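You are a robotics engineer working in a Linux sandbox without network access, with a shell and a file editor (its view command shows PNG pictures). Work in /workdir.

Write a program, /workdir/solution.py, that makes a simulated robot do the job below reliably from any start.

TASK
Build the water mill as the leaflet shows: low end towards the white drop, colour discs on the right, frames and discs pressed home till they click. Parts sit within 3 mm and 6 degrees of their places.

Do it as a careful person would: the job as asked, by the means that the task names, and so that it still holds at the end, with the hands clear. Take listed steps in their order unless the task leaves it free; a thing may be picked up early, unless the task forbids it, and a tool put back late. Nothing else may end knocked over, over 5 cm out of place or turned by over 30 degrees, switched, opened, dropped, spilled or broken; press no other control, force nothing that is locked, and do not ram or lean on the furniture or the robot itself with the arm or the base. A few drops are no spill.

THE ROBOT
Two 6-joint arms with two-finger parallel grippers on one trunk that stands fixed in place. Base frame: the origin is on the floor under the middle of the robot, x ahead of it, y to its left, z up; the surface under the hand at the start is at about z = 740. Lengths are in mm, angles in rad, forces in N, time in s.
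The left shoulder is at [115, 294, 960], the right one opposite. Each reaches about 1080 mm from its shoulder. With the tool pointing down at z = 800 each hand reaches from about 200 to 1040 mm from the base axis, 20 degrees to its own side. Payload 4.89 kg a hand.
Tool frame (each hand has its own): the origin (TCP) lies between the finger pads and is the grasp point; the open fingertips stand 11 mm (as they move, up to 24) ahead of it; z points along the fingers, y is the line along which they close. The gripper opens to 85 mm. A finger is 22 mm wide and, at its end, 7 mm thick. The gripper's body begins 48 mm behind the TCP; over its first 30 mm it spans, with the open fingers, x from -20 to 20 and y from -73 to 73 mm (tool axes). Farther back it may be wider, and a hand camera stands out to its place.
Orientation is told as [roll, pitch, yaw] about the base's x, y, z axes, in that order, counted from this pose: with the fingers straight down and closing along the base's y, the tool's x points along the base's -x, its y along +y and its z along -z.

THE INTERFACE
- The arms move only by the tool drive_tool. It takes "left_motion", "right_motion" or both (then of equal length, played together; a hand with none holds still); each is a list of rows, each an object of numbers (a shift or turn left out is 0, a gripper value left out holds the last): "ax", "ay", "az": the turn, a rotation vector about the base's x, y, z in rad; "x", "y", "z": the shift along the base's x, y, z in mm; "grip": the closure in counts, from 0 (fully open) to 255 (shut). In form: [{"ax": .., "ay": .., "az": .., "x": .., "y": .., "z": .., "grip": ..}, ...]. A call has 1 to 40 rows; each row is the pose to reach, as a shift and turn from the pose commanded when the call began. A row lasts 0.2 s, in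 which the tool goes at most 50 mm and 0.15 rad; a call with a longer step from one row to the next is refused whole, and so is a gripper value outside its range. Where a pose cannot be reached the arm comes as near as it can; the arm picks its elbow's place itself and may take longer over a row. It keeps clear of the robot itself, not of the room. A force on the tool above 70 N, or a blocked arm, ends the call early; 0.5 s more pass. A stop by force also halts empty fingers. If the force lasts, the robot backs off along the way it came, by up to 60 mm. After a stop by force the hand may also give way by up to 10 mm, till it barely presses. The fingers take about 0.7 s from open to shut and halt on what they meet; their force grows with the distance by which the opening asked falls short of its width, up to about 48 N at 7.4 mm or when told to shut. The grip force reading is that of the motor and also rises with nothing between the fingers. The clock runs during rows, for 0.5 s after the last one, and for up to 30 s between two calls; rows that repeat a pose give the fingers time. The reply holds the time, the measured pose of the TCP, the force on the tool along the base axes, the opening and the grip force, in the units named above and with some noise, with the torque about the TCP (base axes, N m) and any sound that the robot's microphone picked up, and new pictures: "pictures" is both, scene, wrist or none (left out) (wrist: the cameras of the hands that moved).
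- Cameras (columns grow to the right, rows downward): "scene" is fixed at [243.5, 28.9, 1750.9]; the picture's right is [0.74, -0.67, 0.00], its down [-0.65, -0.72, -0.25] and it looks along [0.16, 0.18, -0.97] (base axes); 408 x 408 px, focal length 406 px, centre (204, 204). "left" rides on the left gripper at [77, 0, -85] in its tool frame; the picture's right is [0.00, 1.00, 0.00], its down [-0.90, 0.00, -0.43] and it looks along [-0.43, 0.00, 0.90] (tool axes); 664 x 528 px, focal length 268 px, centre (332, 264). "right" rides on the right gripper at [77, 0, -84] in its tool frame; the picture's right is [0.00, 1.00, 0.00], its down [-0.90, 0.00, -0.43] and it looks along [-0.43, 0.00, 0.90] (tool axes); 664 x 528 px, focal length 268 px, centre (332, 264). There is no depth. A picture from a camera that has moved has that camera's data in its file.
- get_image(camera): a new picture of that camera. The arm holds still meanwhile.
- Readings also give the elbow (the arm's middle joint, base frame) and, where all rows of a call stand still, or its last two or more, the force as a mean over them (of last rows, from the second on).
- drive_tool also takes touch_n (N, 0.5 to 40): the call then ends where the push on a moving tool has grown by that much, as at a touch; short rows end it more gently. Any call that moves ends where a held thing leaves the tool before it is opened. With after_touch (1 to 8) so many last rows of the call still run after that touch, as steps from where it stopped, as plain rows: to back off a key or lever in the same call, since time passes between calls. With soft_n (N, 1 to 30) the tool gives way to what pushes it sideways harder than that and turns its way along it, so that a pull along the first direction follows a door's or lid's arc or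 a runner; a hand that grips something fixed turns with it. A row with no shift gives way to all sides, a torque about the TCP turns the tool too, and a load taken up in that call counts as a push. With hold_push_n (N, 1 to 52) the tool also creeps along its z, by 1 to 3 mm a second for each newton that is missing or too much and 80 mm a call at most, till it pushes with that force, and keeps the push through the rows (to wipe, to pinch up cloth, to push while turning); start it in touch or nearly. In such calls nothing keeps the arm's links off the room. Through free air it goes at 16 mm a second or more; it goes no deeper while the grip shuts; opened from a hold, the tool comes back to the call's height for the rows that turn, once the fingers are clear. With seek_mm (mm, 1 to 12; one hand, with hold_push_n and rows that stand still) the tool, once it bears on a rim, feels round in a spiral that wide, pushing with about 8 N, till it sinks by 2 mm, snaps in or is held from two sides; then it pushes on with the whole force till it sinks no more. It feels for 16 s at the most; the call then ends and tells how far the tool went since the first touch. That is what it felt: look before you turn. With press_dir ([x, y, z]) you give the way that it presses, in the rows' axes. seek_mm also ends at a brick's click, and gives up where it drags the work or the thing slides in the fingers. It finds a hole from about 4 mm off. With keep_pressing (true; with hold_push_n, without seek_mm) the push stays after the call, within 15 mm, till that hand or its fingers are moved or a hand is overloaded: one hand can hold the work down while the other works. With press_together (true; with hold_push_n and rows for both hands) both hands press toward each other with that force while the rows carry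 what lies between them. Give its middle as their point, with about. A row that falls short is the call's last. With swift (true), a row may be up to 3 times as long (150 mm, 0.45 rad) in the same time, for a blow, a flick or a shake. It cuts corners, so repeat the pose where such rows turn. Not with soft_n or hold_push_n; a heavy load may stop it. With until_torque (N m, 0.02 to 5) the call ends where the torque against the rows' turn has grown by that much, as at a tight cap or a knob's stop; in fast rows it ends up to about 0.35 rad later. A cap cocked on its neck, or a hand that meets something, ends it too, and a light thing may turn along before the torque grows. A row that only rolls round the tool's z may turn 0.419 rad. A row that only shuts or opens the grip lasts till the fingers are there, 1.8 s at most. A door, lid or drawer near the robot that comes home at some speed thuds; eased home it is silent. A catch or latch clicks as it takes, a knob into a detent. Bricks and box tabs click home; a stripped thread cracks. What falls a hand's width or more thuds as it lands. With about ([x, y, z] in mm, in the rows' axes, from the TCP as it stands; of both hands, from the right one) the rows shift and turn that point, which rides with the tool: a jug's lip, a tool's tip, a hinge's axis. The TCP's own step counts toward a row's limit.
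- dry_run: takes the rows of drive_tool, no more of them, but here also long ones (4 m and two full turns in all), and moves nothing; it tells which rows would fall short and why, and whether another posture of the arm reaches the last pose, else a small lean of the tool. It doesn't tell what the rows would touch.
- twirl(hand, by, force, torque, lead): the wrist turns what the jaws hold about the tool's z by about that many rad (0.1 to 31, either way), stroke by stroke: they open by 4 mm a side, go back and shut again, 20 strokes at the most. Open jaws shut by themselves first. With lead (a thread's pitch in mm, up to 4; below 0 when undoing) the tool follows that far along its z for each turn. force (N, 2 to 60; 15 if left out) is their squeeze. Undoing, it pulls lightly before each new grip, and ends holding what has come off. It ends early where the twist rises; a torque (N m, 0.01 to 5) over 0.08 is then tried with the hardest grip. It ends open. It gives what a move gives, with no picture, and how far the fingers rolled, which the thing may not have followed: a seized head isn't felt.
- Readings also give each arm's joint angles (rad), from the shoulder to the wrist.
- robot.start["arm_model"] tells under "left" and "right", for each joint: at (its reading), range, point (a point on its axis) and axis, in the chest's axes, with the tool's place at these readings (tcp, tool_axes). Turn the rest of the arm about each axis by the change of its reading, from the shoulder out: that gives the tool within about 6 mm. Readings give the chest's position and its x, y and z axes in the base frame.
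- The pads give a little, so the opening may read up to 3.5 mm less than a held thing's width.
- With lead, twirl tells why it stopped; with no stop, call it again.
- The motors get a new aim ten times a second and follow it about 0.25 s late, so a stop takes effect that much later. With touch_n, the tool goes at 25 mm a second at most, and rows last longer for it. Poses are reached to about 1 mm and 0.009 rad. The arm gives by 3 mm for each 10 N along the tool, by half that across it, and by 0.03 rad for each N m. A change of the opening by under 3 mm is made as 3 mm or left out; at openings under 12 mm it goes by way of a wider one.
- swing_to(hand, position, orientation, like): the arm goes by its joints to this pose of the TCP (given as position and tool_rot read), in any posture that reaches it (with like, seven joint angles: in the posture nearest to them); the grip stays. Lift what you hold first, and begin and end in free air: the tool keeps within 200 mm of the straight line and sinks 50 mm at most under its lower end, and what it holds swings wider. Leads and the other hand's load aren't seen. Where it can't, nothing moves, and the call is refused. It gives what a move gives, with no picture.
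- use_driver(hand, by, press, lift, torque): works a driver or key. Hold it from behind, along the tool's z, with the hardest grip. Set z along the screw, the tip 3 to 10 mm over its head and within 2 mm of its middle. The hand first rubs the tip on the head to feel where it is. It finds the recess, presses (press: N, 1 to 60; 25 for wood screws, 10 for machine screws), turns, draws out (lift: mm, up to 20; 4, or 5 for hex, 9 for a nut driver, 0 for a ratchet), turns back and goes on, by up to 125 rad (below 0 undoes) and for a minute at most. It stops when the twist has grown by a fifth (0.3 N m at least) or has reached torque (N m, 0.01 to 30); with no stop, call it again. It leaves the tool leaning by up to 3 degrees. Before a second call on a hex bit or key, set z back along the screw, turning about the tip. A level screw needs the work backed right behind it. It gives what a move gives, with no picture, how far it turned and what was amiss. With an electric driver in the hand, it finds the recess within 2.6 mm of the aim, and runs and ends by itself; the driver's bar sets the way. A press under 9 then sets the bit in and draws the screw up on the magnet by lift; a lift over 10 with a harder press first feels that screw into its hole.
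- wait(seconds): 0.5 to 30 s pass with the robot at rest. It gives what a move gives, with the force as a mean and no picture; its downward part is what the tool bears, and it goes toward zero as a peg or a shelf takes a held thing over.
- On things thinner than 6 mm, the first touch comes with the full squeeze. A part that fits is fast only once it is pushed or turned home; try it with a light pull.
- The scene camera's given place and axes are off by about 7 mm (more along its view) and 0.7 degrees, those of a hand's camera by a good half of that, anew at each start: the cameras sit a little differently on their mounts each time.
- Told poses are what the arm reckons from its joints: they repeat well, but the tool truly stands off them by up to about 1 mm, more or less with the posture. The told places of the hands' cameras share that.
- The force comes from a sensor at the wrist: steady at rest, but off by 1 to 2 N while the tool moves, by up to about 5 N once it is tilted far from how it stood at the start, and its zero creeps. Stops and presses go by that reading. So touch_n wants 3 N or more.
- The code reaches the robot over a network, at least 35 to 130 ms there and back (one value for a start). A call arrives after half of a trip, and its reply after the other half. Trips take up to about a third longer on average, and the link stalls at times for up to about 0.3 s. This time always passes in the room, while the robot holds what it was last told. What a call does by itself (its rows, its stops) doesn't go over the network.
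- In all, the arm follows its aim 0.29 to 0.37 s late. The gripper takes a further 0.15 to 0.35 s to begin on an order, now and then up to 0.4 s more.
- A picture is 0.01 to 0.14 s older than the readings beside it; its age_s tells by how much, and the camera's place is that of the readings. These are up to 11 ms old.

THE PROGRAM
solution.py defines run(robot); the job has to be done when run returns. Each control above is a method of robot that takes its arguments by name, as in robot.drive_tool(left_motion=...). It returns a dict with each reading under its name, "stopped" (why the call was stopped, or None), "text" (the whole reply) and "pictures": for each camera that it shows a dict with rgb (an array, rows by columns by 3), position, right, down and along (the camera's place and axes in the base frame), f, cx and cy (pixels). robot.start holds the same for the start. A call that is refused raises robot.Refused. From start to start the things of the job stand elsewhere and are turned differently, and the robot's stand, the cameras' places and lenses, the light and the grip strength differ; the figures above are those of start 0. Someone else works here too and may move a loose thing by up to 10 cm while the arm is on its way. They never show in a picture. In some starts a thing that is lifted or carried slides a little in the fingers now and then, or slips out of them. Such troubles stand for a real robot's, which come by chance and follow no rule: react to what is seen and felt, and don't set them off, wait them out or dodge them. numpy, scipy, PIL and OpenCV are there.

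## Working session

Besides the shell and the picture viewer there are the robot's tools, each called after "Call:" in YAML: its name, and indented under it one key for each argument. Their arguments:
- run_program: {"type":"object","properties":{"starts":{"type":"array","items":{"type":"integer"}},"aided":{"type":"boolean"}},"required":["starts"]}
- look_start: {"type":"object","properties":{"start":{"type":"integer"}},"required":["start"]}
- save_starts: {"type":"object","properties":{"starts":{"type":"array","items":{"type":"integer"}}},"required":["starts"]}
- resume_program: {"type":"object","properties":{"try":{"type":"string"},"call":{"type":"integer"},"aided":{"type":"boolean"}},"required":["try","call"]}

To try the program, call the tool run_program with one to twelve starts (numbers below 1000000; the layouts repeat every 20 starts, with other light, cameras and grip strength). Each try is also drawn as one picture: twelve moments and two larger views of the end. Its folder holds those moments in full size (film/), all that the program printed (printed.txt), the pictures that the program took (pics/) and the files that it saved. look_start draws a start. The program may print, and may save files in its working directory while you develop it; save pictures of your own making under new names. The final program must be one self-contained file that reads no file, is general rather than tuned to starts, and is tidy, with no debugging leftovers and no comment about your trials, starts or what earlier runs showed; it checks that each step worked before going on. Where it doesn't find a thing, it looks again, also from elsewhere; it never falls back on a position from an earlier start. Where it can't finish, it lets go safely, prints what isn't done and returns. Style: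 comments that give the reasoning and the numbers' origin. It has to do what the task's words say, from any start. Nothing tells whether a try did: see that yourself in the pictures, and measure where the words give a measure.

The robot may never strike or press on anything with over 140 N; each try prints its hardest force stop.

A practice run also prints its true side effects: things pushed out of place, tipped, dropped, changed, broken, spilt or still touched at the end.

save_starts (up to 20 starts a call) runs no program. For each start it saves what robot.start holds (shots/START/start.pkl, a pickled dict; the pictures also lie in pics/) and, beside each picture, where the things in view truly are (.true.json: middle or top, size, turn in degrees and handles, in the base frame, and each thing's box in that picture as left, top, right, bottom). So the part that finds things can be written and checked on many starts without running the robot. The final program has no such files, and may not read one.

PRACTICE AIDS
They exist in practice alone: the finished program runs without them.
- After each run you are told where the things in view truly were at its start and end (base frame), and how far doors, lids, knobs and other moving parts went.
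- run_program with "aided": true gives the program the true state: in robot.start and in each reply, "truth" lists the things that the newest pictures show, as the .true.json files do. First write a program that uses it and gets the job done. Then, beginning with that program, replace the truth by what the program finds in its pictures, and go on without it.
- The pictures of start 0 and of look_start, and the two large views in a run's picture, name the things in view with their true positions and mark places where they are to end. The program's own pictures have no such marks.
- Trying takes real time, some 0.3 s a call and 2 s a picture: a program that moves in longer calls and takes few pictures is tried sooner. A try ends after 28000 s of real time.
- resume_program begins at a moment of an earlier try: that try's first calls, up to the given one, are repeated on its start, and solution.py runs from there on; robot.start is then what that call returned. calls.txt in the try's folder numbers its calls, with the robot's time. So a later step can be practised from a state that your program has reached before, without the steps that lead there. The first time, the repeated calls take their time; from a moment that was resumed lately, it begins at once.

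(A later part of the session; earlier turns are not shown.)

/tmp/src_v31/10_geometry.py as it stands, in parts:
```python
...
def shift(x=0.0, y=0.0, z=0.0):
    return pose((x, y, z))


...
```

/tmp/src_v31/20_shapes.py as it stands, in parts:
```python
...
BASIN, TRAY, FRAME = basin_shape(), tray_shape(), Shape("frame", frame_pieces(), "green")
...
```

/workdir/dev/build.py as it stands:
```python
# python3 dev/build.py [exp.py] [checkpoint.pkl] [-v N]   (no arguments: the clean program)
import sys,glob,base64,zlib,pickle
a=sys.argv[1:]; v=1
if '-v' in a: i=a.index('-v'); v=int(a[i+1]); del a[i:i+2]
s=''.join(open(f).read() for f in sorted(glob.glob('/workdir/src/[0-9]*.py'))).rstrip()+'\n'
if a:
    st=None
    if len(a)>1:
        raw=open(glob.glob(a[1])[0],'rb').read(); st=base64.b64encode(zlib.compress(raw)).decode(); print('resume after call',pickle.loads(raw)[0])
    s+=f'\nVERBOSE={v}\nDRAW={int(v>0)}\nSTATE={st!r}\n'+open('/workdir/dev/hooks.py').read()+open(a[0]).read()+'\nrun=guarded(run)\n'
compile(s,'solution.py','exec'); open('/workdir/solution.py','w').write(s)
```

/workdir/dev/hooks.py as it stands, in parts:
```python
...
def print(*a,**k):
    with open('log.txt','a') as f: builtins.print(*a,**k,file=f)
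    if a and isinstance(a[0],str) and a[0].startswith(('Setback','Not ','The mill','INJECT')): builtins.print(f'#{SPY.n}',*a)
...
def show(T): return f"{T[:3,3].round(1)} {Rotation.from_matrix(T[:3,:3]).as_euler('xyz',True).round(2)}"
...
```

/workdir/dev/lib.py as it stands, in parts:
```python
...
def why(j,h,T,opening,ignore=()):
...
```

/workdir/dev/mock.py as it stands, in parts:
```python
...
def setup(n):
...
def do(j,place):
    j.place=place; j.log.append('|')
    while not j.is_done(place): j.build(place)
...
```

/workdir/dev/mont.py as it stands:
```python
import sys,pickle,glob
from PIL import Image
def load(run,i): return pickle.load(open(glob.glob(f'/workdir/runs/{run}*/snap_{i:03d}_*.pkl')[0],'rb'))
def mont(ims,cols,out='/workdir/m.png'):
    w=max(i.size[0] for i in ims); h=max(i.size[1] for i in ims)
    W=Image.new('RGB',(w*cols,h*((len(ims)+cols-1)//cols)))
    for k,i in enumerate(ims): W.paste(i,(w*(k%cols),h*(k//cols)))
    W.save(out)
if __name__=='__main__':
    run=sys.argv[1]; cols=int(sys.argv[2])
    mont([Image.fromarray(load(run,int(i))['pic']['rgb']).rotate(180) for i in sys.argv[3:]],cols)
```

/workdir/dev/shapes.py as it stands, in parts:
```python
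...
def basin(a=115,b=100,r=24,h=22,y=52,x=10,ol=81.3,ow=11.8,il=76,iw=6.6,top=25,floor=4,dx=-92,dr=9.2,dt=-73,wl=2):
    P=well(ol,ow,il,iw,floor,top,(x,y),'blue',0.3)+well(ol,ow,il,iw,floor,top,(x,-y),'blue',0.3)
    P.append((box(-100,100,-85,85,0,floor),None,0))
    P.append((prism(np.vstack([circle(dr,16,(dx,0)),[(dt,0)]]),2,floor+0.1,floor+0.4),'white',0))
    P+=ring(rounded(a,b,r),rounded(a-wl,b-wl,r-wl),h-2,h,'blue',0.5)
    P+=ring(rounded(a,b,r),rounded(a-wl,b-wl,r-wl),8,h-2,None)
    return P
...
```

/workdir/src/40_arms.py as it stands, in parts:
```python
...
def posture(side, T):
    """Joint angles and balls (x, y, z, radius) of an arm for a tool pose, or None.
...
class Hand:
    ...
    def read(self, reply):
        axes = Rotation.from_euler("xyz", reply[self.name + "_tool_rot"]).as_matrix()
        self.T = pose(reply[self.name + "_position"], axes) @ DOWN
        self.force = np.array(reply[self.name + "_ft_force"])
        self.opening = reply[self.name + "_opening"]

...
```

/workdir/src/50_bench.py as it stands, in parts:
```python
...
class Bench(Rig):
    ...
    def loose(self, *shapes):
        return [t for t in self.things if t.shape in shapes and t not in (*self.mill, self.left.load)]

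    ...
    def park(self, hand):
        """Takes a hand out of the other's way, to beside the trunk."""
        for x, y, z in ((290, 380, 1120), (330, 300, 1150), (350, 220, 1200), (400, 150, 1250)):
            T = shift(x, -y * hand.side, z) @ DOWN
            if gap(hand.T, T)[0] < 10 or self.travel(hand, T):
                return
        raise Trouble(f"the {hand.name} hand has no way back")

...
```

```bash
cd /workdir && cat src/30_vision.py
```

```text
# -------------------------------------------------------------------- vision

def colour_cast(pictures):
    """A camera's cast, from the near-grey pixels (walls and table, a warm grey)."""
    pixels = np.vstack([p["rgb"].reshape(-1, 3) for p in pictures]).astype(np.float32)
    high, low = pixels.max(1), pixels.min(1)
    grey = pixels[(high > 70) & (high < 245) & (low > 0.68 * high)]
    if len(grey) < 500:
        return np.ones(3)
    return np.median(grey / grey.mean(1, keepdims=True), axis=0) / [1.07, 1.01, 0.92]


def grown(mask, pixels):
    size = 2 * int(pixels) + 1
    return cv2.dilate(mask, cv2.getStructuringElement(cv2.MORPH_ELLIPSE, (size, size)))


def closed(mask, pixels):
    return -grown(-grown(mask, pixels), pixels)


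class View:
    """A picture, the pose T of its camera and a mask for each colour."""

    def __init__(self, picture, cast, mount=np.eye(4)):
        axes = np.array([picture["right"], picture["down"], picture["along"]]).T
        self.told = pose(picture["position"], Rotation.from_matrix(axes).as_matrix())
        self.mount, self.T = mount, self.told @ mount
        self.focal = picture["f"]
        self.centre = np.array([picture["cx"], picture["cy"]]) - 0.5
        self.image = picture["rgb"].astype(np.float32)
        self.size = np.array(self.image.shape[1::-1])
        self.hiders, self.pads = [], None
        smooth = (cv2.GaussianBlur(self.image, (0, 0), 0.6) / cast).astype(np.float32)
        hue, sat, val = cv2.split(cv2.cvtColor(smooth, cv2.COLOR_RGB2HSV))
        hue, light = (hue + 30) % 360 - 30, np.percentile(val, 75)
        # The limits lie in the gaps between the parts' hues and saturations.
        masks = {"red": (hue < 13) & (sat > 0.42),
                 "orange": (hue > 9) & (hue < 29) & (sat > 0.5 + 0.03 * np.maximum(hue - 22, 0)),
                 "yellow": (hue > 37) & (hue < 62) & (sat > 0.42),
                 "green": (hue > 68) & (hue < 200) & (sat > 0.2),       # teal where it mirrors the basin
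                 "blue": (hue > 205) & (hue < 255) & (sat > 0.22),
                 "dark": (val < 0.48 * light) & (sat < 0.33),
                 "white": (val > 0.42 * light) & (sat < 0.29),     # also in shade; so is the table
                 "bright": (val > 0.8 * light) & (sat < 0.145)}    # white that faces up; the table is not
        masks["wood"] = (hue > 21) & (hue <= 37) & (sat > 0.31) & (val > 50) & ~masks["orange"]
        masks["pie"] = masks["blue"] | masks["yellow"]
        masks["hiding"] = np.any([masks[c] for c in ("dark", "red", "orange", "yellow", "green")], axis=0)
        masks["hole"] = val < 0.7 * cv2.morphologyEx(val, cv2.MORPH_CLOSE, np.ones((15, 15), np.uint8))
        self.masks = {name: mask.astype(np.float32) for name, mask in masks.items()}

    def project(self, points):
        seen = apply(inv(self.T), points)
        return self.centre + self.focal * seen[..., :2] / np.maximum(seen[..., 2:], 1e-3)

    def rays(self, pixels):
        flat = (pixels - self.centre) / self.focal
        return np.insert(flat, 2, 1.0, axis=-1) @ self.T[:3, :3].T

    def slopes(self, points, normals):
        """How the pixels of some points move along their normals as the points move (base axes)."""
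        seen = apply(inv(self.T), points)
        depth = np.maximum(seen[..., 2:], 20)
        away = -(normals * seen[..., :2]).sum(-1, keepdims=True) / depth
        return self.focal / depth * np.concatenate([normals, away], axis=-1) @ self.T[:3, :3].T

    def shows(self, pixels, margin=0):
        return ((pixels > margin) & (pixels < self.size - 1 - margin)).all(-1)

    def read(self, image, points, beyond):
        """An image's values at some points; `beyond` for those out of view."""
        pixels = self.project(points)
        index = np.clip(pixels + 0.5, 0, self.size - 1).astype(int)
        return np.where(self.shows(pixels), image[index[..., 1], index[..., 0]], beyond)

    def share(self, colour, points):
        return self.read(self.masks[colour], points, 0.0).mean()

    def covered(self, pixels, colour):
        """Which pixels show the gripper, or a part of another colour, in front of whatever is there."""
        u, v = np.clip(pixels + 0.5, 0, self.size - 1).astype(int).T
        return self.masks["hiding"][v, u] > self.masks[colour][v, u]

    def scale_at(self, point):
        """Pixels for each mm at a point."""
        return self.focal / max(apply(inv(self.T), point)[2], 50.0)

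    def evidence(self, shape, point, slack=0.0):
        """An image that is 1 within `slack` mm of where a shape near the point may show, else -1.

        The grippers and the other parts may hide it, so they count for little.
        """
        masks, scale = self.masks, self.scale_at(point)
        own = masks[shape.colour]
        if shape is DISC:
            # Only the discs have blue and yellow side by side.
            own = grown(own, 2 * scale + 1) * grown(masks["blue"], 22 * scale) * grown(masks["yellow"], 22 * scale)
        elif shape is STRAINER:
            # The strainer is nearly as pale as the table, but has small dark holes.
            grey = self.image.mean(2)
            filled = closed(grey, 5 * scale)
            spots = ((grey < 0.8 * filled) & (filled > 70)).astype(np.uint8)
            _, labels, stats, _ = cv2.connectedComponentsWithStats(spots)
            small = (stats[:, 2:4].max(1) < 9 * scale + 2) & (stats[:, 4] > 3 * scale ** 2)
            holes = small[labels].astype(np.float32)
            own = np.maximum(own, grown(holes, 1.5 * scale)) * grown(holes, 16 * scale)
        return np.where(grown(own, slack * scale) > 0, 1.0, masks["hiding"] * 0.8 - 1).astype(np.float32)

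    def outline(self, things, tints):
        """A mask of where the pieces of some colours of some things are in the picture."""
        mask = np.zeros(self.image.shape[:2], np.float32)
        for thing in things:
            for corners, tint in zip(thing.shape.pieces, thing.shape.tints):
                if tint in tints and apply(inv(self.T) @ thing.T, corners)[:, 2].min() > 20:
                    pixels = self.project(apply(thing.T, corners)).round().astype(np.int32)
                    cv2.fillConvexPoly(mask, cv2.convexHull(pixels), 1)
        return mask

    def stray(self, shape, known, point):
        """A mask of a shape's colour where none of the known things accounts for it."""
        scale, mask = self.scale_at(point), np.zeros(self.image.shape[:2], np.float32)
        for tint in shape.patch_tints:
            colour = {"white": "bright", "pie": "yellow"}.get(tint, tint)
            alike = ("yellow", "pie") if colour == "yellow" else (tint, "pie") if tint == "white" else (tint,)
            mask = np.maximum(mask, self.masks[colour] - grown(self.outline(known, alike), 3 * scale + 1))
        mask = grown(-grown(-mask, 1), 1)
        # A disc's blue sectors and a strainer's holes are filled in.
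        return closed(mask, 8 * scale) if "white" in shape.patch_tints else mask


def visible_edges(view, thing, others):
    """The edge points of a thing that a view shows.

    Returns the points (in the thing's axes), their outward normals in the
    picture, their colours, which of them are silhouettes, and which of those
    stand against another colour.
    """
    shape, T = thing.shape, thing.T
    eye = apply(inv(T), view.T[:3, 3])
    sight = unit(eye - shape.points)
    a, b = (shape.n1 * sight).sum(1), (shape.n2 * sight).sum(1)
    silhouette = a * b < 0
    crease = (a > 0.12) & (b > 0.12) & ((shape.n1 * shape.n2).sum(1) < 0.82)
    i = np.flatnonzero((silhouette | crease) & (np.abs((shape.tangents * sight).sum(1)) < 0.97))
    outward, bisector = unit(np.cross(shape.tangents[i], sight[i])), unit(shape.n1[i] + shape.n2[i])
    outward *= np.sign((outward * bisector).sum(1, keepdims=True))
    points = shape.points[i] + shape.rounding[i] * np.where(silhouette[i, None], outward, bisector)
    pixels = view.project(apply(T, points))
    along = unit(view.project(apply(T, points + 0.1 * shape.tangents[i])) - pixels)
    normals = np.c_[-along[:, 1], along[:, 0]]
    normals *= np.sign((normals * (view.project(apply(T, points + 0.1 * outward)) - pixels)).sum(1, keepdims=True))
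    depth = apply(inv(view.T) @ T, points)[:, 2]
    seen = view.shows(pixels, 4) & (depth > 20)
    seen &= (shape.colours[i] != "hole") | (depth < view.focal)     # further off they blur
    seen &= shape.depth(eye, points - eye, 0.08)[0] > 1 - 1 / norm(points - eye, axis=1)
    points, pixels, normals, depth = points[seen], pixels[seen], normals[seen], depth[seen]
    colours, silhouette = shape.colours[i][seen], silhouette[i][seen]
    seen, border = np.ones(len(points), bool), silhouette.copy()
    for other, side in itertools.product([thing, *others], (-2.5, 2.5)):
        rays = view.rays(pixels + side * normals) @ other.T[:3, :3]
        behind, tint = other.shape.depth(apply(inv(other.T), view.T[:3, 3]), rays)
        if other is not thing:
            seen &= behind > depth - 1
        if side > 0:
            border &= tint != colours
    return points[seen], normals[seen], colours[seen], silhouette[seen], border[seen]


def find_edges(view, pixels, normals, colours, border, reach):
    """How far along each normal the picture has its edge, and how surely (0 to 1).

    An edge counts only with the thing's colour on its inner side, and one to
    another colour counts more than one of mere shading.
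    """
    offsets = np.arange(-reach - 3, reach + 3.1, 0.5)
    line = pixels[:, None] + offsets[None, :, None] * normals[:, None]

    def sample(image, where, how=cv2.INTER_LINEAR):
        return cv2.remap(image, where.astype(np.float32), None, how, borderMode=cv2.BORDER_REPLICATE)

    sideways = np.c_[-normals[:, 1], normals[:, 0]][:, None]
    profile = sum(sample(view.image, line + k * sideways, cv2.INTER_CUBIC) for k in (-1, 0, 1)) / 3
    own = np.zeros(line.shape[:2])
    for colour in set(colours):
        own[colours == colour] = sample(view.masks[colour], line[colours == colour])
    dark = sample(view.masks["dark"], line) * ~np.isin(colours, ("dark", "hole"))[:, None]
    # Each step is taken over 1.5 px, its two sides are read 2.25 px from its middle.
    steps = norm(profile[:, 6:-3] - profile[:, 3:-6], axis=2) / (profile.mean((1, 2))[:, None] + 25)
    where = offsets[:-9] + 2.25
    inner, outer = np.maximum(own[:, :-9], own[:, 2:-7]), own[:, 9:]
    trust = inner * (1 - np.maximum(dark[:, :-9], dark[:, 9:]))
    merit = np.minimum(steps, 0.5 + 0.2 * steps) * trust * np.exp(-(where / reach) ** 2)
    merit *= 1 + np.where(border[:, None], 1 - outer, 0.5 * (outer - 1))
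    rows, last = np.arange(len(pixels)), len(where) - 2
    k = np.clip(merit.argmax(1), 1, last)
    for _ in range(3):
        k = np.clip(k + (steps[rows, k + 1] > steps[rows, k]) - 1 * (steps[rows, k - 1] > steps[rows, k]), 1, last)
    before, peak, after = (steps[rows, k + d] for d in (-1, 0, 1))
    between = np.clip(0.5 * (before - after) / np.minimum(before - 2 * peak + after, -1e-6), -1, 1)
    sure = np.clip((peak - 0.07) / 0.25, 0, 1) * trust[rows, k] * (peak >= np.maximum(before, after))
    if reach > 4:   # far off, only a change of colour can be told from its neighbours
        sure *= border * (1 - outer[rows, k])
    return where[k] + 0.5 * between, sure


class Body:
    """Things that move as one, by how much they may (sigma, in the anchor's axes).

    After a fit, `count` is the number of their silhouette's points in view, and
    `support` the share of these that the pictures bear out.
    """

    def __init__(self, things, anchor, sigma):
        self.things, self.anchor, self.sigma = things, anchor.copy(), np.array(sigma, float)
        self.held_at = [inv(anchor) @ thing.T for thing in things]
        self.x, self.support, self.count = np.zeros(6), 0.0, 0

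    def move(self, x):
        self.x = x
        for thing, T in zip(self.things, self.held_at):
            thing.T = self.anchor @ step(x) @ T


RESTING = (15, 15, 0.5, 0.003, 0.003, 0.2)   # free to slide on what it stands on
IN_HAND = (6, 1, 6, 0.02, 0.15, 0.02)        # free to slide and turn between the pads
LYING = (8, 8, 8, 0.15, 0.15, 0.15)          # anyhow
VIEW_SLACK = np.array([0.4, 0.4, 0.4, 0.001, 0.001, 0.001])     # the arm's error, pose to pose
MOUNT_SLACK = np.array([5, 5, 5, 0.008, 0.008, 0.008])          # the camera on its mount


def resting(things, height):
    """Things that stand level, the first at a known height, and may have slid."""
    level = levelled(things[0].T)
    level[2, 3] = height
    change = level @ inv(things[0].T)
    for thing in things:
        thing.T = change @ thing.T
    return Body(things, level, RESTING)


def floating(thing, sigma):
    """A thing that may be off in any way about its middle, but for turns that do not show."""
    sigma = np.array(sigma, float)
    if thing.shape.axis is not None:
        sigma[3 + thing.shape.axis] = 1e-4
    return Body([thing], pose(thing.middle, thing.T[:3, :3]), sigma)


def fit(views, bodies, others=(), reaches=(6, 4, 3, 2, 2), calibrate=False):
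    """Moves the bodies until their edges lie on those of the pictures.

    Gauss-Newton, with the search for edges narrowing to the given reaches in
    pixels. With `calibrate` the camera's mount is fitted too, and returned.
    """
    things = [thing for body in bodies for thing in body.things]
    scene = things + [other for other in others if other not in things]
    slack = [body.sigma for body in bodies] + [VIEW_SLACK] * len(views)
    sigma = np.concatenate(slack + [MOUNT_SLACK if calibrate else np.full(6, 1e-6)])
    x = np.concatenate([body.x for body in bodies] + [np.zeros(6 * len(views) + 6)])
    sightings = [(v, b, thing) for v in range(len(views)) for b, body in enumerate(bodies) for thing in body.things]
    if calibrate:   # the hand's own pads stand at a known place, close to the camera
        sightings += [(v, None, view.pads) for v, view in enumerate(views)]
    edges = {}
    for round_, reach in enumerate(reaches):
        normal, gradient = np.diag(sigma ** -2.0), -x / sigma ** 2
        tally = np.zeros((len(bodies), 2))
        for v, b, thing in sightings:
            view = views[v]
            if round_ % 2 == 0:
                hiders = [] if b is None else [t for t in scene if t is not thing] + view.hiders
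                edges[v, thing] = visible_edges(view, thing, hiders)
            points, normals, colours, silhouette, border = edges[v, thing]
            if len(points) < 5:
                continue
            world = apply(thing.T, points)
            seen = apply(inv(view.T), world)
            wide = reach * (2 if b is None and reach > 4 else 1)
            pixels = view.project(world)
            miss, sure = find_edges(view, pixels, normals, colours, border, wide)
            slope = view.slopes(world, normals) @ view.T[:3, :3]
            jacobian = np.zeros((len(points), len(x)))
            jacobian[:, 6 * (len(bodies) + v):][:, :6] = jacobian[:, -6:] = -np.c_[slope, np.cross(seen, slope)]
            if b is not None:
                body = bodies[b]
                slope = slope @ view.T[:3, :3].T @ body.anchor[:3, :3]
                lever = apply(inv(body.anchor), world) - body.x[:3]
                jacobian[:, 6 * b:6 * b + 6] = np.c_[slope, np.cross(lever, slope)]
                counted = silhouette & ((colours == "hole") | ~view.covered(pixels - 2 * normals, thing.shape.colour))
                tally[b] += ((sure > 0.2) & (np.abs(miss) < 1.2))[counted].sum(), counted.sum()
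            weight = sure / (1 + (miss / (0.3 * wide)) ** 2)
            normal += jacobian.T @ (jacobian * weight[:, None])
            gradient += jacobian.T @ (weight * miss)
        x = x + np.linalg.solve(normal, gradient)
        parts = x.reshape(-1, 6)
        for body, part, (good, total) in zip(bodies, parts, tally):
            body.move(part)
            body.support, body.count = good / max(total, 1), int(total)
        for view, part in zip(views, parts[len(bodies):]):
            view.T = view.told @ view.mount @ step(parts[-1]) @ step(part)
    return views[0].mount @ step(parts[-1])


def best_poses(view, shape, poses, count, apart, least=0.0):
    """Those of many poses in which most of the shape falls on its colour."""
    middle = poses[:, :3, 3].mean(0)
    blur = max(0.1 * apart * view.scale_at(middle), 0.7)
    image = cv2.GaussianBlur(view.evidence(shape, middle, 0.2 * apart), (0, 0), blur)

    def placed(points):
        return points @ poses[:, :3, :3].transpose(0, 2, 1) + poses[:, None, :3, 3]

    def rate(points):
        # Among poses that lie within the colour, the one that fills most of it wins.
        pixels = view.project(points)
        u, v = (pixels - pixels.mean(1, keepdims=True)).transpose(2, 0, 1)
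        area = np.sqrt(np.abs((u * u).mean(1) * (v * v).mean(1) - (u * v).mean(1) ** 2))
        within = view.read(image, points, -0.2).mean(1)
        return np.where(within > least, within * np.sqrt(area), -1)

    # Every fifth point is enough to sort out the hopeless poses, which are nearly all.
    poses = poses[np.argsort(-rate(placed(shape.inside[::5])))[:3000]]
    points = placed(shape.inside)
    scores = rate(points)
    chosen = []
    while len(chosen) < count and scores.max() > 0:
        k = scores.argmax()
        chosen.append(poses[k])
        scores[norm(points - points[k], axis=2).mean(1) < apart] = -1
    return chosen


def poses_around(T, radius, headings, spacing):
    """A grid of poses, shifted along the table and turned about the vertical."""
    line = np.arange(-int(radius / spacing), radius / spacing + 0.01) * spacing
    offsets = np.array([(x, y, 0) for x in line for y in line if np.hypot(x, y) <= radius + 0.1])
    poses = np.repeat([pose(T[:3, 3], spun("z", h)[:3, :3] @ T[:3, :3]) for h in headings], len(offsets), axis=0)
    poses[:, :3, 3] += np.tile(offsets, (len(headings), 1))
    return poses


def search(view, shape, poses, others=(), count=4, apart=14.0, sigma=RESTING, anchor=None):
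    """The things of a shape that a view shows at or near some poses, with their support, best first."""
    found = []
    for T in best_poses(view, shape, poses, count, apart):
        thing = Thing(shape, T)
        body = Body([thing], levelled(T) if anchor is None else anchor, sigma)
        fit([view], [body], others, (10, 8, 6, 4, 3, 2))
        view.T = view.told @ view.mount
        if body.count * body.support >= 15:
            found.append((body.support, thing))
    return sorted(found, key=lambda pair: -pair[0])


def blobs(mask):
    """The connected patches of a mask as (area, middle, mask), the largest first."""
    _, labels, stats, middles = cv2.connectedComponentsWithStats(mask.astype(np.uint8))
    for k in 1 + np.argsort(-stats[1:, 4]):
        yield stats[k, 4], middles[k], labels == k


class Patch:
    """What a view shows of a part that lies anyhow near a point."""

    COMPASS = unit(circle(1, 20))

    def __init__(self, view, shape, known, near):
        self.view, scale = view, view.scale_at(near)
        stray = view.stray(shape, known, near)
        self.own = np.zeros_like(stray)
        for area, middle, mask in itertools.islice(blobs(stray), 12):
            if norm(middle - view.project(near)) < (shape.radius + 30) * scale and \
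                    40 < area / scale ** 2 < 6 * shape.radius ** 2:
                self.own[mask] = 1
        if not self.own.any():
            return
        # The part may also be behind other things, and its white sides show no better than the table.
        hidden = np.maximum(view.masks["hiding"] * (1 - self.own), view.outline(known, ("white", "pie")))
        self.allowed = np.maximum(self.own, closed(np.maximum(self.own, hidden), 2))
        if "white" in shape.patch_tints:
            self.allowed = np.maximum(self.allowed, grown(self.own, 14 * scale) * (1 - view.masks["blue"]))
        outside = cv2.distanceTransform((self.allowed == 0).astype(np.uint8), cv2.DIST_L2, 5)
        self.distance = cv2.GaussianBlur(outside, (0, 0), 1)
        self.downhill = np.dstack(np.gradient(self.distance)[::-1])
        # How far it reaches in each direction, and whether it may go on unseen there.
        pixels = np.argwhere(self.own)[:, ::-1]
        furthest = pixels[(pixels @ self.COMPASS.T).argmax(0)]
        self.middle, self.reach = pixels.mean(0), (furthest * self.COMPASS).sum(1)
        beyond = grown(-grown(-self.allowed * (1 - self.own), 2), 4)
        self.cut = (beyond[furthest[:, 1], furthest[:, 0]] > 0) | ~view.shows(furthest, 3)

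    def pulls(self, points, tolerance):
        """How the patch pulls on sets of points: the points, directions in the picture, pixels, weights.

        Points outside it are pulled in. The outermost ones are pulled to its rim, but
        less so from further inside than `tolerance`, since a second part may share the patch.
        """
        pixels = self.view.project(points)
        index = np.clip(pixels + 0.5, 0, self.view.size - 1).astype(int)
        outside = self.distance[index[..., 1], index[..., 0]] * self.view.shows(pixels)
        reaches = pixels @ self.COMPASS.T
        outermost = np.take_along_axis(points, reaches.argmax(1)[..., None], axis=1)
        excess = reaches.max(1) - self.reach
        weight = np.where(excess > 0, np.where(self.cut, 0.02, 1.0), 1 / (1 + (excess / tolerance) ** 2))
        return (np.hstack([points, outermost]),
                np.hstack([self.downhill[index[..., 1], index[..., 0]], np.tile(self.COMPASS, (len(points), 1, 1))]),
                np.hstack([outside, excess]), np.hstack([(outside > 0) / (1 + outside / tolerance), weight]))

    def likeness(self, thing):
        """The overlap of the patch and a thing's outline, as a share of both together."""
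        outline = self.view.outline([thing], thing.shape.patch_tints)
        excess = (outline * (1 - 0.8 * self.allowed - 0.2 * self.own)).sum()
        overlap = (outline * self.own).sum() / (self.own.sum() + excess + 1)
        if thing.shape is DISC:     # only its colours tell its face from its back
            face = thing.T[:3, 2] @ (self.view.T[:3, 3] - thing.middle) > 0
            pie = self.view.share("pie", apply(thing.T, np.insert(circle(12, 16), 2, DISC_THICK * face, axis=1)))
            overlap *= 1 - 0.6 * abs(pie - face)
        return overlap


def crossing(patches, near):
    """The point where the lines of sight through the middles of some patches meet."""
    normal, target = 1e-3 * np.eye(3), 1e-3 * near
    for patch in patches:
        ray = unit(patch.view.rays(patch.middle))
        across = np.eye(3) - np.outer(ray, ray)
        normal, target = normal + across, target + across @ patch.view.T[:3, 3]
    return np.linalg.solve(normal, target)


def tumble(patches, shape, near, starts=600):
    """Different poses in which a shape matches its patches, the best first.

    The shape starts turned in many ways, and the patches pull on it (Gauss-Newton).
    """
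    axes = Rotation.random(starts, random_state=0).as_matrix()
    middles = np.tile(crossing(patches, near), (starts, 1))
    for tolerance in np.geomspace(40, 2, 30):
        points = (shape.patch_points - shape.middle) @ axes.transpose(0, 2, 1) + middles[:, None]
        normal, gradient, cost = 0.1 * np.diag([1, 1, 1] + [shape.radius ** 2 / 4] * 3), 0, 0
        for patch in patches:
            pulled, directions, miss, weight = patch.pulls(points, tolerance)
            slope = patch.view.slopes(pulled, directions)
            jacobian = np.concatenate([slope, np.cross(pulled - middles[:, None], slope)], axis=2)
            weighted = (jacobian * weight[..., None]).transpose(0, 2, 1)
            normal, gradient = normal + weighted @ jacobian, gradient + weighted @ miss[..., None]
            cost = cost + np.log1p(weight * miss ** 2).sum(1)
        change = -np.linalg.solve(normal, gradient)[..., 0]
        middles, axes = middles + change[:, :3], turn(change[:, 3:]) @ axes
    distinct, outlines = [], []
    for k in np.argsort(cost):
        T = pose(middles[k] - axes[k] @ shape.middle, axes[k])
        points = apply(T, shape.skin)
        if points[:, 2].min() > TABLE - 10 and len(distinct) < 12 and \
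                all(cKDTree(points).query(other)[0].max() > 0.12 * shape.radius for other in outlines):
            distinct.append(T)
            outlines.append(points)
    return distinct
```

```bash
cd /workdir && cat dev/lib.py | head -120 && cat dev/hooks.py && cat dev/x3.py dev/x10.py dev/x9.py
```

```text
import sys,glob,pickle,json,time
sys.path.insert(0,'/workdir/dev')
exec(''.join(open(f).read() for f in sorted(glob.glob('/workdir/src/[0-9]*.py'))))
from PIL import Image
from mont import load,mont
def overlay(view,things,sc=2,crop=None,others=()):
    im=cv2.resize((255*(view.image/255.)**0.8).astype('uint8'),None,fx=sc,fy=sc,interpolation=cv2.INTER_CUBIC)
    allp=[]
    for t in things:
        P,n,c,_,s=visible_edges(view,t,[o for o in [*things,*others] if o is not t]+(view.hiders if t.shape.name!='pads' else [])); uv=view.project(apply(t.T,P)); allp.append(uv)
        for p,sl in zip(uv,s):
            q=np.round((p+0.5)*sc-0.5).astype(int); k=1+(sc>1.5); im[q[1]:q[1]+k,q[0]:q[0]+k]=(255,0,255) if sl else (0,255,255)
    if crop and allp:
        a=np.vstack(allp); lo=np.maximum(a.min(0)-crop,0)*sc; hi=(a.max(0)+crop)*sc
        im=im[int(lo[1]):int(hi[1]),int(lo[0]):int(hi[0])]
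    return Image.fromarray(im[::-1,::-1].copy())
NAMES={'mill basin':(BASIN,90,740),'side frame':(FRAME,90,749),'paddle wheel':(WHEEL,-93+3,787),'colour disc':(DISC,0,745),'yellow bridge':(BRIDGE,90,745),'orange hopper':(HOPPER,90,748),'hopper strainer':(STRAINER,90,745),'frame tray':(TRAY,90,740),'wheel tray':(TRAY,90,740)}
def true_things(lst):
    out=[]
    for t in lst:
        if t['name'] in NAMES:
            sh,dy,z=NAMES[t['name']]; out.append(Thing(sh,shift(*t['centre'][:2],z)@spun('z',t['yaw']+dy)))
    return out
def show(T): return f"{T[:3,3].round(1)} {Rotation.from_matrix(T[:3,:3]).as_euler('xyz',True).round(2)}"
_h=open('/workdir/dev/hooks.py').read()
SHAPES={k:s for k,s in list(globals().items()) if isinstance(s,Shape)}
class Spy: pass
exec(_h[_h.index('def freeze'):_h.index('def checkpoint')])
def runpath(run):
    r,_,st=str(run).partition('_'); return glob.glob(f'/workdir/runs/{int(r):03d}_start{st or "*"}')[0]
def getview(run,n):
    pic,name,st,truth=pickle.load(open(f'{runpath(run)}/view_{n:03d}.pkl','rb')); j=thaw(st,{},None); h=getattr(j,name)
    v=View(pic,h.cast,h.mount); v.hiders=[j.left.fingers(),j.right.fingers()]; v.pads=h.pads(); return v,j,h
def getcp(run,name): return thaw(pickle.load(open(f'{runpath(run)}/cp_{name}.pkl','rb'))[1],{},None)
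np.set_printoptions(suppress=True,linewidth=200)
def residuals(v,t,others,key=None):
    P,n,c,s,b=visible_edges(v,t,[o for o in others if o is not t]+v.hiders); W=apply(t.T,P)
    m,su=find_edges(v,v.project(W),n,c,b,2); d=apply(inv(v.T),W)[:,2]; mm=m*d/v.focal
    G={}
    for p,x,w,sl,nn,cc in zip(P,mm,su,s,n,c): G.setdefault(key(p,sl,nn,cc),[]).append((x,w))
    for k in sorted(G):
        a=np.array(G[k]); ok=a[:,1]>0.15
        if len(a)>=5: print('     ',k,len(a),ok.sum(),round(np.median(a[ok,0]),2) if ok.any() else None)
def why(j,h,T,opening,ignore=()):
    a=posture(h.side,T)
    if a is None: return 'IK'
    b=h.balls(T,opening)
    if b is None: return f'roll{a[0][5]:.1f}'
    best=[]
    def d(planes): 
        x=(b[:,:3]@planes[:,:3].T+planes[:,3]).max(1)-b[:,3]; return x.min(),x.argmin()
    for k,p in enumerate(j.room): best.append((*d(p),f'room{k}'))
    for t in j.things:
        if t is not h.load and t not in ignore:
            for p in t.blocks(): best.append((*d(p),t.shape.name))
    o=j.other(h); ob=o.balls(o.T); x=norm(b[:,None,:3]-ob[:,:3],axis=2)-b[:,3:]-ob[:,3]; best.append((x.min(),x.min(1).argmin(),'arm'))
    c,k,nm=min(best); part=['upper','elbow','fore','w1','w2','w3','body','cam','finger','load'][np.searchsorted([7,10,19,23,26,31,32,34,52],k,side='right')]
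    return f'{c:.0f}:{part}-{nm}'
def supportpic(v,things,others,sc=4,crop=None):
    im=cv2.resize((255*(v.image/255.)**0.6).astype('uint8'),None,fx=sc,fy=sc,interpolation=cv2.INTER_CUBIC)
    for t in things:
        P,n,c,s,b=visible_edges(v,t,[o for o in dict.fromkeys([*things,*others]) if o is not t]+v.hiders); uv=v.project(apply(t.T,P))
        if len(P)<5: continue
        m,su=find_edges(v,uv,n,c,b,2); cov=v.covered(uv-2*n,t.shape.colour)
        for p,sl,mm,ss,cc in zip(uv,s,m,su,cov):
            q=np.round((p+0.5)*sc-0.5).astype(int)
            col=(90,90,90) if cc else (0,255,0) if ss>0.2 and abs(mm)<1.2 else (255,160,0) if ss>0.2 else (255,0,0)
            cv2.circle(im,tuple(map(int,q)),2 if sl else 1,col,-1)
    im=im[::-1,::-1]
    if crop: im=im[crop[1]*sc:crop[3]*sc,crop[0]*sc:crop[2]*sc]
    return Image.fromarray(im.copy())

# ======== development hooks
import pickle, base64, time, zlib
from PIL import Image
import builtins
def print(*a,**k):
    with open('log.txt','a') as f: builtins.print(*a,**k,file=f)
    if a and isinstance(a[0],str) and a[0].startswith(('Setback','Not ','The mill','INJECT')): builtins.print(f'#{SPY.n}',*a)
SHAPES={k:s for k,s in list(globals().items()) if isinstance(s,Shape)}
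def show(T): return f"{T[:3,3].round(1)} {Rotation.from_matrix(T[:3,:3]).as_euler('xyz',True).round(2)}"
class Spy:
    def __init__(s,robot,n=0): s.r=robot; s.start=robot.start; s.Refused=robot.Refused; s.n=n; s.pic=0; s.last=None
    def __getattr__(s,name):
        f=getattr(s.r,name)
        def call(**kw):
            r=f(**kw); s.n+=1
            if name=='dry_run':
                if VERBOSE>1 or 'short' in r['text']: print(f'#{s.n} dry',r['text'][:300])
            elif name=='get_image': print(f'#{s.n} look',kw['camera']); s.last=r
            else:
                s.last=r
                for h in('left','right'):
                    if h+'_motion' in kw or name=='wait' and h=='left':
                        o={k:v for k,v in kw.items() if 'motion' not in k}; m=kw.get(h+'_motion',[{}])
                        print(f"#{s.n} t{r['t']} {h[0]} {len(m)}r{'' if 'grip' not in m[0] else ' g%d'%m[0]['grip']} {o or ''} p{r[h+'_position']} F{r[h+'_ft_force']} M{r[h+'_wrist_torque']} o{r[h+'_opening']}",(r['stopped'] or '')[:110],{k:v for k,v in r.items() if 'sound' in k or 'hear' in k} or '')
                if VERBOSE>2: print(r['text'])
            return r
        return call
def overlay(view,things,others=(),sc=2):
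    im=cv2.resize((255*(view.image/255.)**0.8).astype('uint8'),None,fx=sc,fy=sc,interpolation=cv2.INTER_CUBIC)
    for t in things:
        P,n,c,_,s=visible_edges(view,t,[o for o in dict.fromkeys([*things,*others]) if o is not t]+view.hiders); uv=view.project(apply(t.T,P))
        for p,sl in zip(uv,s):
            q=np.round((p+0.5)*sc-0.5).astype(int); im[q[1]:q[1]+2,q[0]:q[0]+2]=(255,0,255) if sl else (0,255,255)
    return Image.fromarray(im[::-1,::-1].copy())
def freeze(o,memo):
    if isinstance(o,Shape): return ('@shape',[k for k,s in SHAPES.items() if s is o][0])
    if isinstance(o,Spy): return ('@robot',)
    if type(o).__name__=='Place': return ('@place',o.name,freeze(o.thing,memo),0,o.presses)
    if type(o).__name__ in ('Thing','Hand','Job'):
        if id(o) in memo: return ('@ref',id(o))
        memo.add(id(o)); return ('@obj',id(o),type(o).__name__,{k:freeze(v,memo) for k,v in o.__dict__.items()})
    if isinstance(o,list): return [freeze(v,memo) for v in o]
    if isinstance(o,dict): return {k:freeze(v,memo) for k,v in o.items()}
    return o
def thaw(o,memo,robot):
    if isinstance(o,tuple) and o and isinstance(o[0],str) and o[0][0]=='@':
        if o[0]=='@shape': return SHAPES.get(o[1]) or SHAPES[o[1].upper().replace('RACKED_','')]
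        if o[0]=='@place':
            if 'L' not in memo: memo['L']={p.name:p for p in leaflet()}
            p=memo['L'][o[1]]; p.thing,p.presses=thaw(o[2],memo,robot),o[4]
            if o[3]: p.thing.fast=True
            return p
        if o[0]=='@robot': return robot
        if o[0]=='@ref': return memo[o[1]]
        x=memo[o[1]]=object.__new__(globals()[o[2]]); x.fast=False; x.last_in_reach=o[3].get('aim'); x.misses=[]; x.__dict__.update({k:thaw(v,memo,robot) for k,v in o[3].items()}); return x
    if isinstance(o,list): return [thaw(v,memo,robot) for v in o]
    if isinstance(o,dict): return {k:thaw(v,memo,robot) for k,v in o.items()}
    return o
def checkpoint(job,name):
    pickle.dump((job.robot.n,freeze(job,set())),open(f'cp_{name}.pkl','wb')); print(f'== checkpoint {name} after call {job.robot.n}')
def begin(robot):
    global SPY,JOB
    np.set_printoptions(suppress=True,linewidth=200)
    if STATE:
        n,st=pickle.loads(zlib.decompress(base64.b64decode(STATE))); SPY=Spy(robot,n); JOB=thaw(st,{},SPY)
    else:
        SPY=Spy(robot); JOB=Job(SPY)
    return JOB
_fit,_search,_look=fit,search,Rig.look
QUIET=[0]
def search(view,shape,*a,**k):
    QUIET[0]+=1; r=_search(view,shape,*a,**k); QUIET[0]-=1
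    print('   search',shape.name,[(round(float(s),2),t.place.round().tolist(),round(heading(t.T))) for s,t in r[:3]]); return r
def fit(views,bodies,others=(),*a,**k):
    r=_fit(views,bodies,others,*a,**k)
    if not QUIET[0]:
        for b in bodies: print(f'   fit {b.things[0].shape.name} sup {b.support:.2f} n {b.count} dx {b.x[:3].round(2)} {np.degrees(b.x[3:]).round(2)} -> {show(b.things[0].T)}')
        if k.get('calibrate'): print('   mount',show(r))
        if DRAW: overlay(views[-1],[t for b in bodies for t in b.things],others).save(f'fit_{SPY.n:03d}.jpg',quality=88)
    return r
def look(self,hand):
    v=_look(self,hand)
    if DRAW: pickle.dump((SPY.last['pictures'][hand.name],hand.name,freeze(self,set()),SPY.last.get('truth')),open(f'view_{SPY.n:03d}.pkl','wb'))
    return v
Rig.look=look

import traceback
def guarded(f):
    def run(robot):
        try: f(robot)
        except Exception as e:
            print(''.join(traceback.format_exception(e))); builtins.print(f'after #{SPY.n}, mill {len(JOB.mill)}:',repr(e)[:200])
    return run

_build,_survey=Job.build,Job.survey
def build(self,place):
    checkpoint(self,f'{SPY.n:03d}'); print('=====',place.name,f'cpu {time.process_time():.0f}'); return _build(self,place)
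def survey(self):
    if not getattr(self,'was_surveyed',False): _survey(self); self.was_surveyed=True
Job.build,Job.survey=build,survey
def whole(j):
    try: j.assemble()
    finally: j.finish()

_rec=Bench.recognise
def recognise(self,views,shape,near,former):
    QUIET[0]+=1; t=_rec(self,views,shape,near,former); QUIET[0]-=1
    print('   RECOGNISED',shape.name,len(views),'views near',near.round(),t and show(t.T))
    if t and DRAW:
        W=Image.new('RGB',(664*len(views),528))
        for k,v in enumerate(views): W.paste(overlay(v,[t],self.things,1),(664*k,0))
        W.save(f'rec_{SPY.n:03d}.jpg',quality=88)
    return t
Bench.recognise=recognise
_take=Job.take
def take(self,hand,thing,grips):
    g=_take(self,hand,thing,grips)
    print('   TAKE',thing.shape.name,show(thing.T),g and f'lean in part {np.degrees(np.arccos(-g.T[2,2])):.0f} dir {g.T[:3,2].round(2)} world {(thing.T@g.T)[:3,2].round(2)} w{g.width}')
    return g
Job.take=take
def run(robot):
    whole(begin(robot))
# frames only; lets each go once, at a random moment of its lift or carry
Job.SETBACKS=14
NPLACES=9; DROP=(WHEEL,DISC,BRIDGE,HOPPER,STRAINER); LIMIT=7
RNG=None; PLAN={'n':0,'rows':None,'seen':set()}
_drive=Rig.drive
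def drive(self,paths,grip=None,**o):
    h=self.left
    if h.load and h in paths and grip is None and not o and h.load.shape in DROP and PLAN['n']<LIMIT and len(self.mill) not in PLAN['seen']:
        if PLAN['rows'] is None: PLAN['rows']=int(RNG.integers(3,22))
        P=paths[h]
        if PLAN['rows']<len(P):
            k=PLAN['rows']; PLAN['seen'].add(len(self.mill)); PLAN['n']+=1; PLAN['rows']=None
            P=list(P[:k+3]); P+=[P[-1]]*(k+3-len(P))
            rows=self.rows(h,P)
            for r in rows[k:]: r['grip']=int(255*(1-(h.width+4)/85))
            print('INJECT drop of',h.load.shape.name,'at',apply(P[k]@h.hold,[0,0,0]).round())
            r=self.robot.drive_tool(left_motion=rows); h.read(r); h.track(None)
            r=self.robot.wait(seconds=1); h.read(r)
            self.things.remove(h.load); h.carry(None); raise Trouble('injected')
        PLAN['rows']-=len(P)
    return _drive(self,paths,grip,**o)
Rig.drive=drive
def run(robot):
    global RNG
    RNG=np.random.default_rng(int(robot.start['pictures']['scene']['rgb'].sum())+SALT)
    j=begin(robot); j.places=j.places[:NPLACES]
    whole(j)
SALT=0
# frames only; lets each go once, at a random moment of its lift or carry
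Job.inspect=lambda s:True
Job.SETBACKS=7
NPLACES=2; DROP=(FRAME,); LIMIT=2
RNG=None; PLAN={'n':0,'rows':None,'seen':set()}
_drive=Rig.drive
def drive(self,paths,grip=None,**o):
    h=self.left
    if h.load and h in paths and grip is None and not o and h.load.shape in DROP and PLAN['n']<LIMIT and len(self.mill) not in PLAN['seen']:
        if PLAN['rows'] is None: PLAN['rows']=int(RNG.integers(3,22))
        P=paths[h]
        if PLAN['rows']<len(P):
            k=PLAN['rows']; PLAN['seen'].add(len(self.mill)); PLAN['n']+=1; PLAN['rows']=None
            P=list(P[:k+3]); P+=[P[-1]]*(k+3-len(P))
            rows=self.rows(h,P)
            for r in rows[k:]: r['grip']=int(255*(1-(h.width+4)/85))
            print('INJECT drop of',h.load.shape.name,'at',apply(P[k]@h.hold,[0,0,0]).round())
            r=self.robot.drive_tool(left_motion=rows); h.read(r); h.track(None)
            r=self.robot.wait(seconds=1); h.read(r)
            self.things.remove(h.load); h.carry(None); raise Trouble('injected')
        PLAN['rows']-=len(P)
    return _drive(self,paths,grip,**o)
Rig.drive=drive
def run(robot):
    global RNG
    RNG=np.random.default_rng(int(robot.start['pictures']['scene']['rgb'].sum())+SALT)
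    j=begin(robot); j.places=j.places[:NPLACES]
    whole(j)
SALT=0
```

```bash
cd /workdir && python3 dev/build.py && time python3 dev/mock.py 1 19; cat dev/regrip.py
```

```text
1 | g24 h152 l0|g12 h192 l0|g0 h183|g1 h189|g5 h63 l32 r40|g3 h127 l40 r40|g0 h432|g0 h244|g2 FAIL strainer: Trouble("there is no way to the strainer's place") 865 14s
19 | g0 h75 l0|g4 h75 l0|g0 h183|g1 h204|g0 h163 l40 r40|g8 h218 l32 r40|g0 h202|g0 h244|g2 FAIL strainer: Trouble("there is no way to the strainer's place") 825 11s
# offline: can the planner deal with the state at some checkpoints?  args run_start[:cp]
import sys; args=sys.argv[1:]
exec(open('/workdir/dev/mock.py').read().split("if __name__")[0])
def mockify(j):
    j.__class__=Mock; j.log=[]; j.width=0; j.rowcount=0; j.high=0; j.robot=Fake(None); j.furnish()
    for h in (j.left,j.right): h.parting=None
    return j
if __name__=='__main__':
  for a in args:
    run,_,cp=a.partition(':'); cp=cp or sorted(glob.glob(runpath(run)+'/cp_*'))[-1][-7:-4]
    j=mockify(getcp(run,cp)); place=next(p for p in j.places if not j.is_done(p)); t0=time.time()
    try: do(j,place)
    except Trouble as e: j.log.append(f'FAIL {e}')
    print(a,' '.join(j.log),j.rowcount,f'{time.time()-t0:.0f}s',flush=True)
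real	0m26.715s
user	0m26.429s
sys	0m0.164s
```

```bash
cd /workdir && cat > /tmp/dbg.py <<'E'
import sys; sys.argv=sys.argv[:1]
exec(open('/workdir/dev/mock.py').read().split("if __name__")[0])
for n in (1,19):
    j=setup(n); j.park(j.right)
    try:
        for place in j.places: do(j,place)
    except Trouble as e:
        h=j.left; print(n,e,'at',show(h.aim),why(j,h,h.aim,h.opening))
        thing=h.load
        for goal in place.goals:
            T=j.basin.T@shift(z=place.entry+20)@goal@inv(h.hold)
            print(' goal',show(T),[why(j,h,shift(z=z)@T,h.opening) for z in (0,20,50,80,120)], posture(h.side,T) and posture(h.side,T)[0].round(2))
        print(' start',[why(j,h,shift(z=z)@h.aim,h.opening) for z in (0,20,50,80,120,160,200,240,280,320)],posture(h.side,h.aim)[0].round(2))
E
python3 /tmp/dbg.py
```

```text
1 there is no way to the strainer's place at [ 496.9 -191.5  810.2] [-180.   12. -174.] 9:w1-hopper
 goal [ 550.1  148.8 1078.5] [180.  12.   5.] ['19:load-hopper', '39:load-hopper', '69:load-hopper', '75:cam-room5', '78:cam-room5'] [ 0.23  0.24  1.43  1.47  1.51 -2.83]
 goal [ 540.   147.9 1078.5] [ 180.   12. -175.] ['19:load-hopper', '39:load-hopper', '69:load-hopper', '88:cam-frame', '110:cam-frame'] [0.31 0.03 1.77 1.99 1.65 0.39]
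 start ['9:w1-hopper', '5:w1-hopper', '19:finger-room3', '19:finger-room3', '40:load-room3', '40:load-room3', '57:load-room3', '79:fore-frame', '91:fore-frame', '92:load-hopper'] [0.83 0.78 1.42 2.32 1.74 0.92]
19 there is no way to the strainer's place at [ 301.9 -180.1  810.2] [-180.   12. -179.] 8:w1-hopper
 goal [ 395.9  145.8 1078.5] [180.  12. 175.] ['19:load-hopper', '39:load-hopper', '55:fore-room1', '55:fore-room1', '56:fore-room1'] [ 0.41 -0.27  2.03  1.96  1.64  0.31]
 goal [ 406.   144.9 1078.5] [180.  12.  -5.] ['19:load-hopper', '39:load-hopper', '58:cam-room5', '61:cam-room5', '64:cam-room5'] [ 0.33 -0.05  1.75  1.49  1.52 -2.9 ]
 start ['8:w1-hopper', '7:w1-hopper', '30:finger-room3', '30:finger-room3', '44:finger-room3', '50:load-room3', '57:load-room3', '77:w2-arm', '64:w2-arm', '61:w2-arm'] [1.05 0.59 1.76 2.45 1.75 1.06]
```

```bash
cd /workdir && cat > /tmp/dbg.py <<'E'
import sys; sys.argv=sys.argv[:1]
exec(open('/workdir/dev/mock.py').read().split("if __name__")[0])
for n in (0,1,3,8,19):
    j=setup(n); j.park(j.right); h=j.left
    place=j.places[0]
    for t in j.loose(FRAME):
        o=[x for x in j.loose(FRAME) if x is not t]
        print(n,[why(j,h,t.T@g.T,g.opening,[t]+o) for g in place.grips[:6]])
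E
python3 /tmp/dbg.py
```

```text
0 ['73:finger-room1', '73:finger-room1', '-232:w1-room1', '-232:w1-room1', '73:finger-room1', '73:finger-room1']
0 ['71:finger-room5', '71:finger-room5', '-186:w1-room1', '-186:w1-room1', '75:finger-room5', '75:finger-room5']
1 ['-12:w2-room5', '-12:w2-room5', '-261:w1-room1', '-261:w1-room1', '-9:w2-room5', '-9:w2-room5']
1 ['-15:w2-room5', '-15:w2-room5', '-213:w1-room1', '-213:w1-room1', '-12:w2-room5', '-12:w2-room5']
3 ['50:finger-room1', '50:finger-room1', '-254:w1-room1', '-254:w1-room1', '50:finger-room1', '50:finger-room1']
3 ['55:w2-room5', '55:w2-room5', '-203:w1-room1', '-203:w1-room1', '56:w2-room5', '56:w2-room5']
8 ['-4:w2-room5', '-4:w2-room5', '-271:w1-room1', '-271:w1-room1', '-2:w2-room5', '-2:w2-room5']
8 ['-5:w2-room5', '-5:w2-room5', '-224:w1-room1', '-224:w1-room1', '-3:w2-room5', '-3:w2-room5']
19 ['47:finger-room1', '47:finger-room1', '-240:w1-room1', '-240:w1-room1', '46:finger-room1', '46:finger-room1']
19 ['66:w2-room5', '66:w2-room5', '-194:w1-room1', '-194:w1-room1', '68:w2-room5', '68:w2-room5']
```

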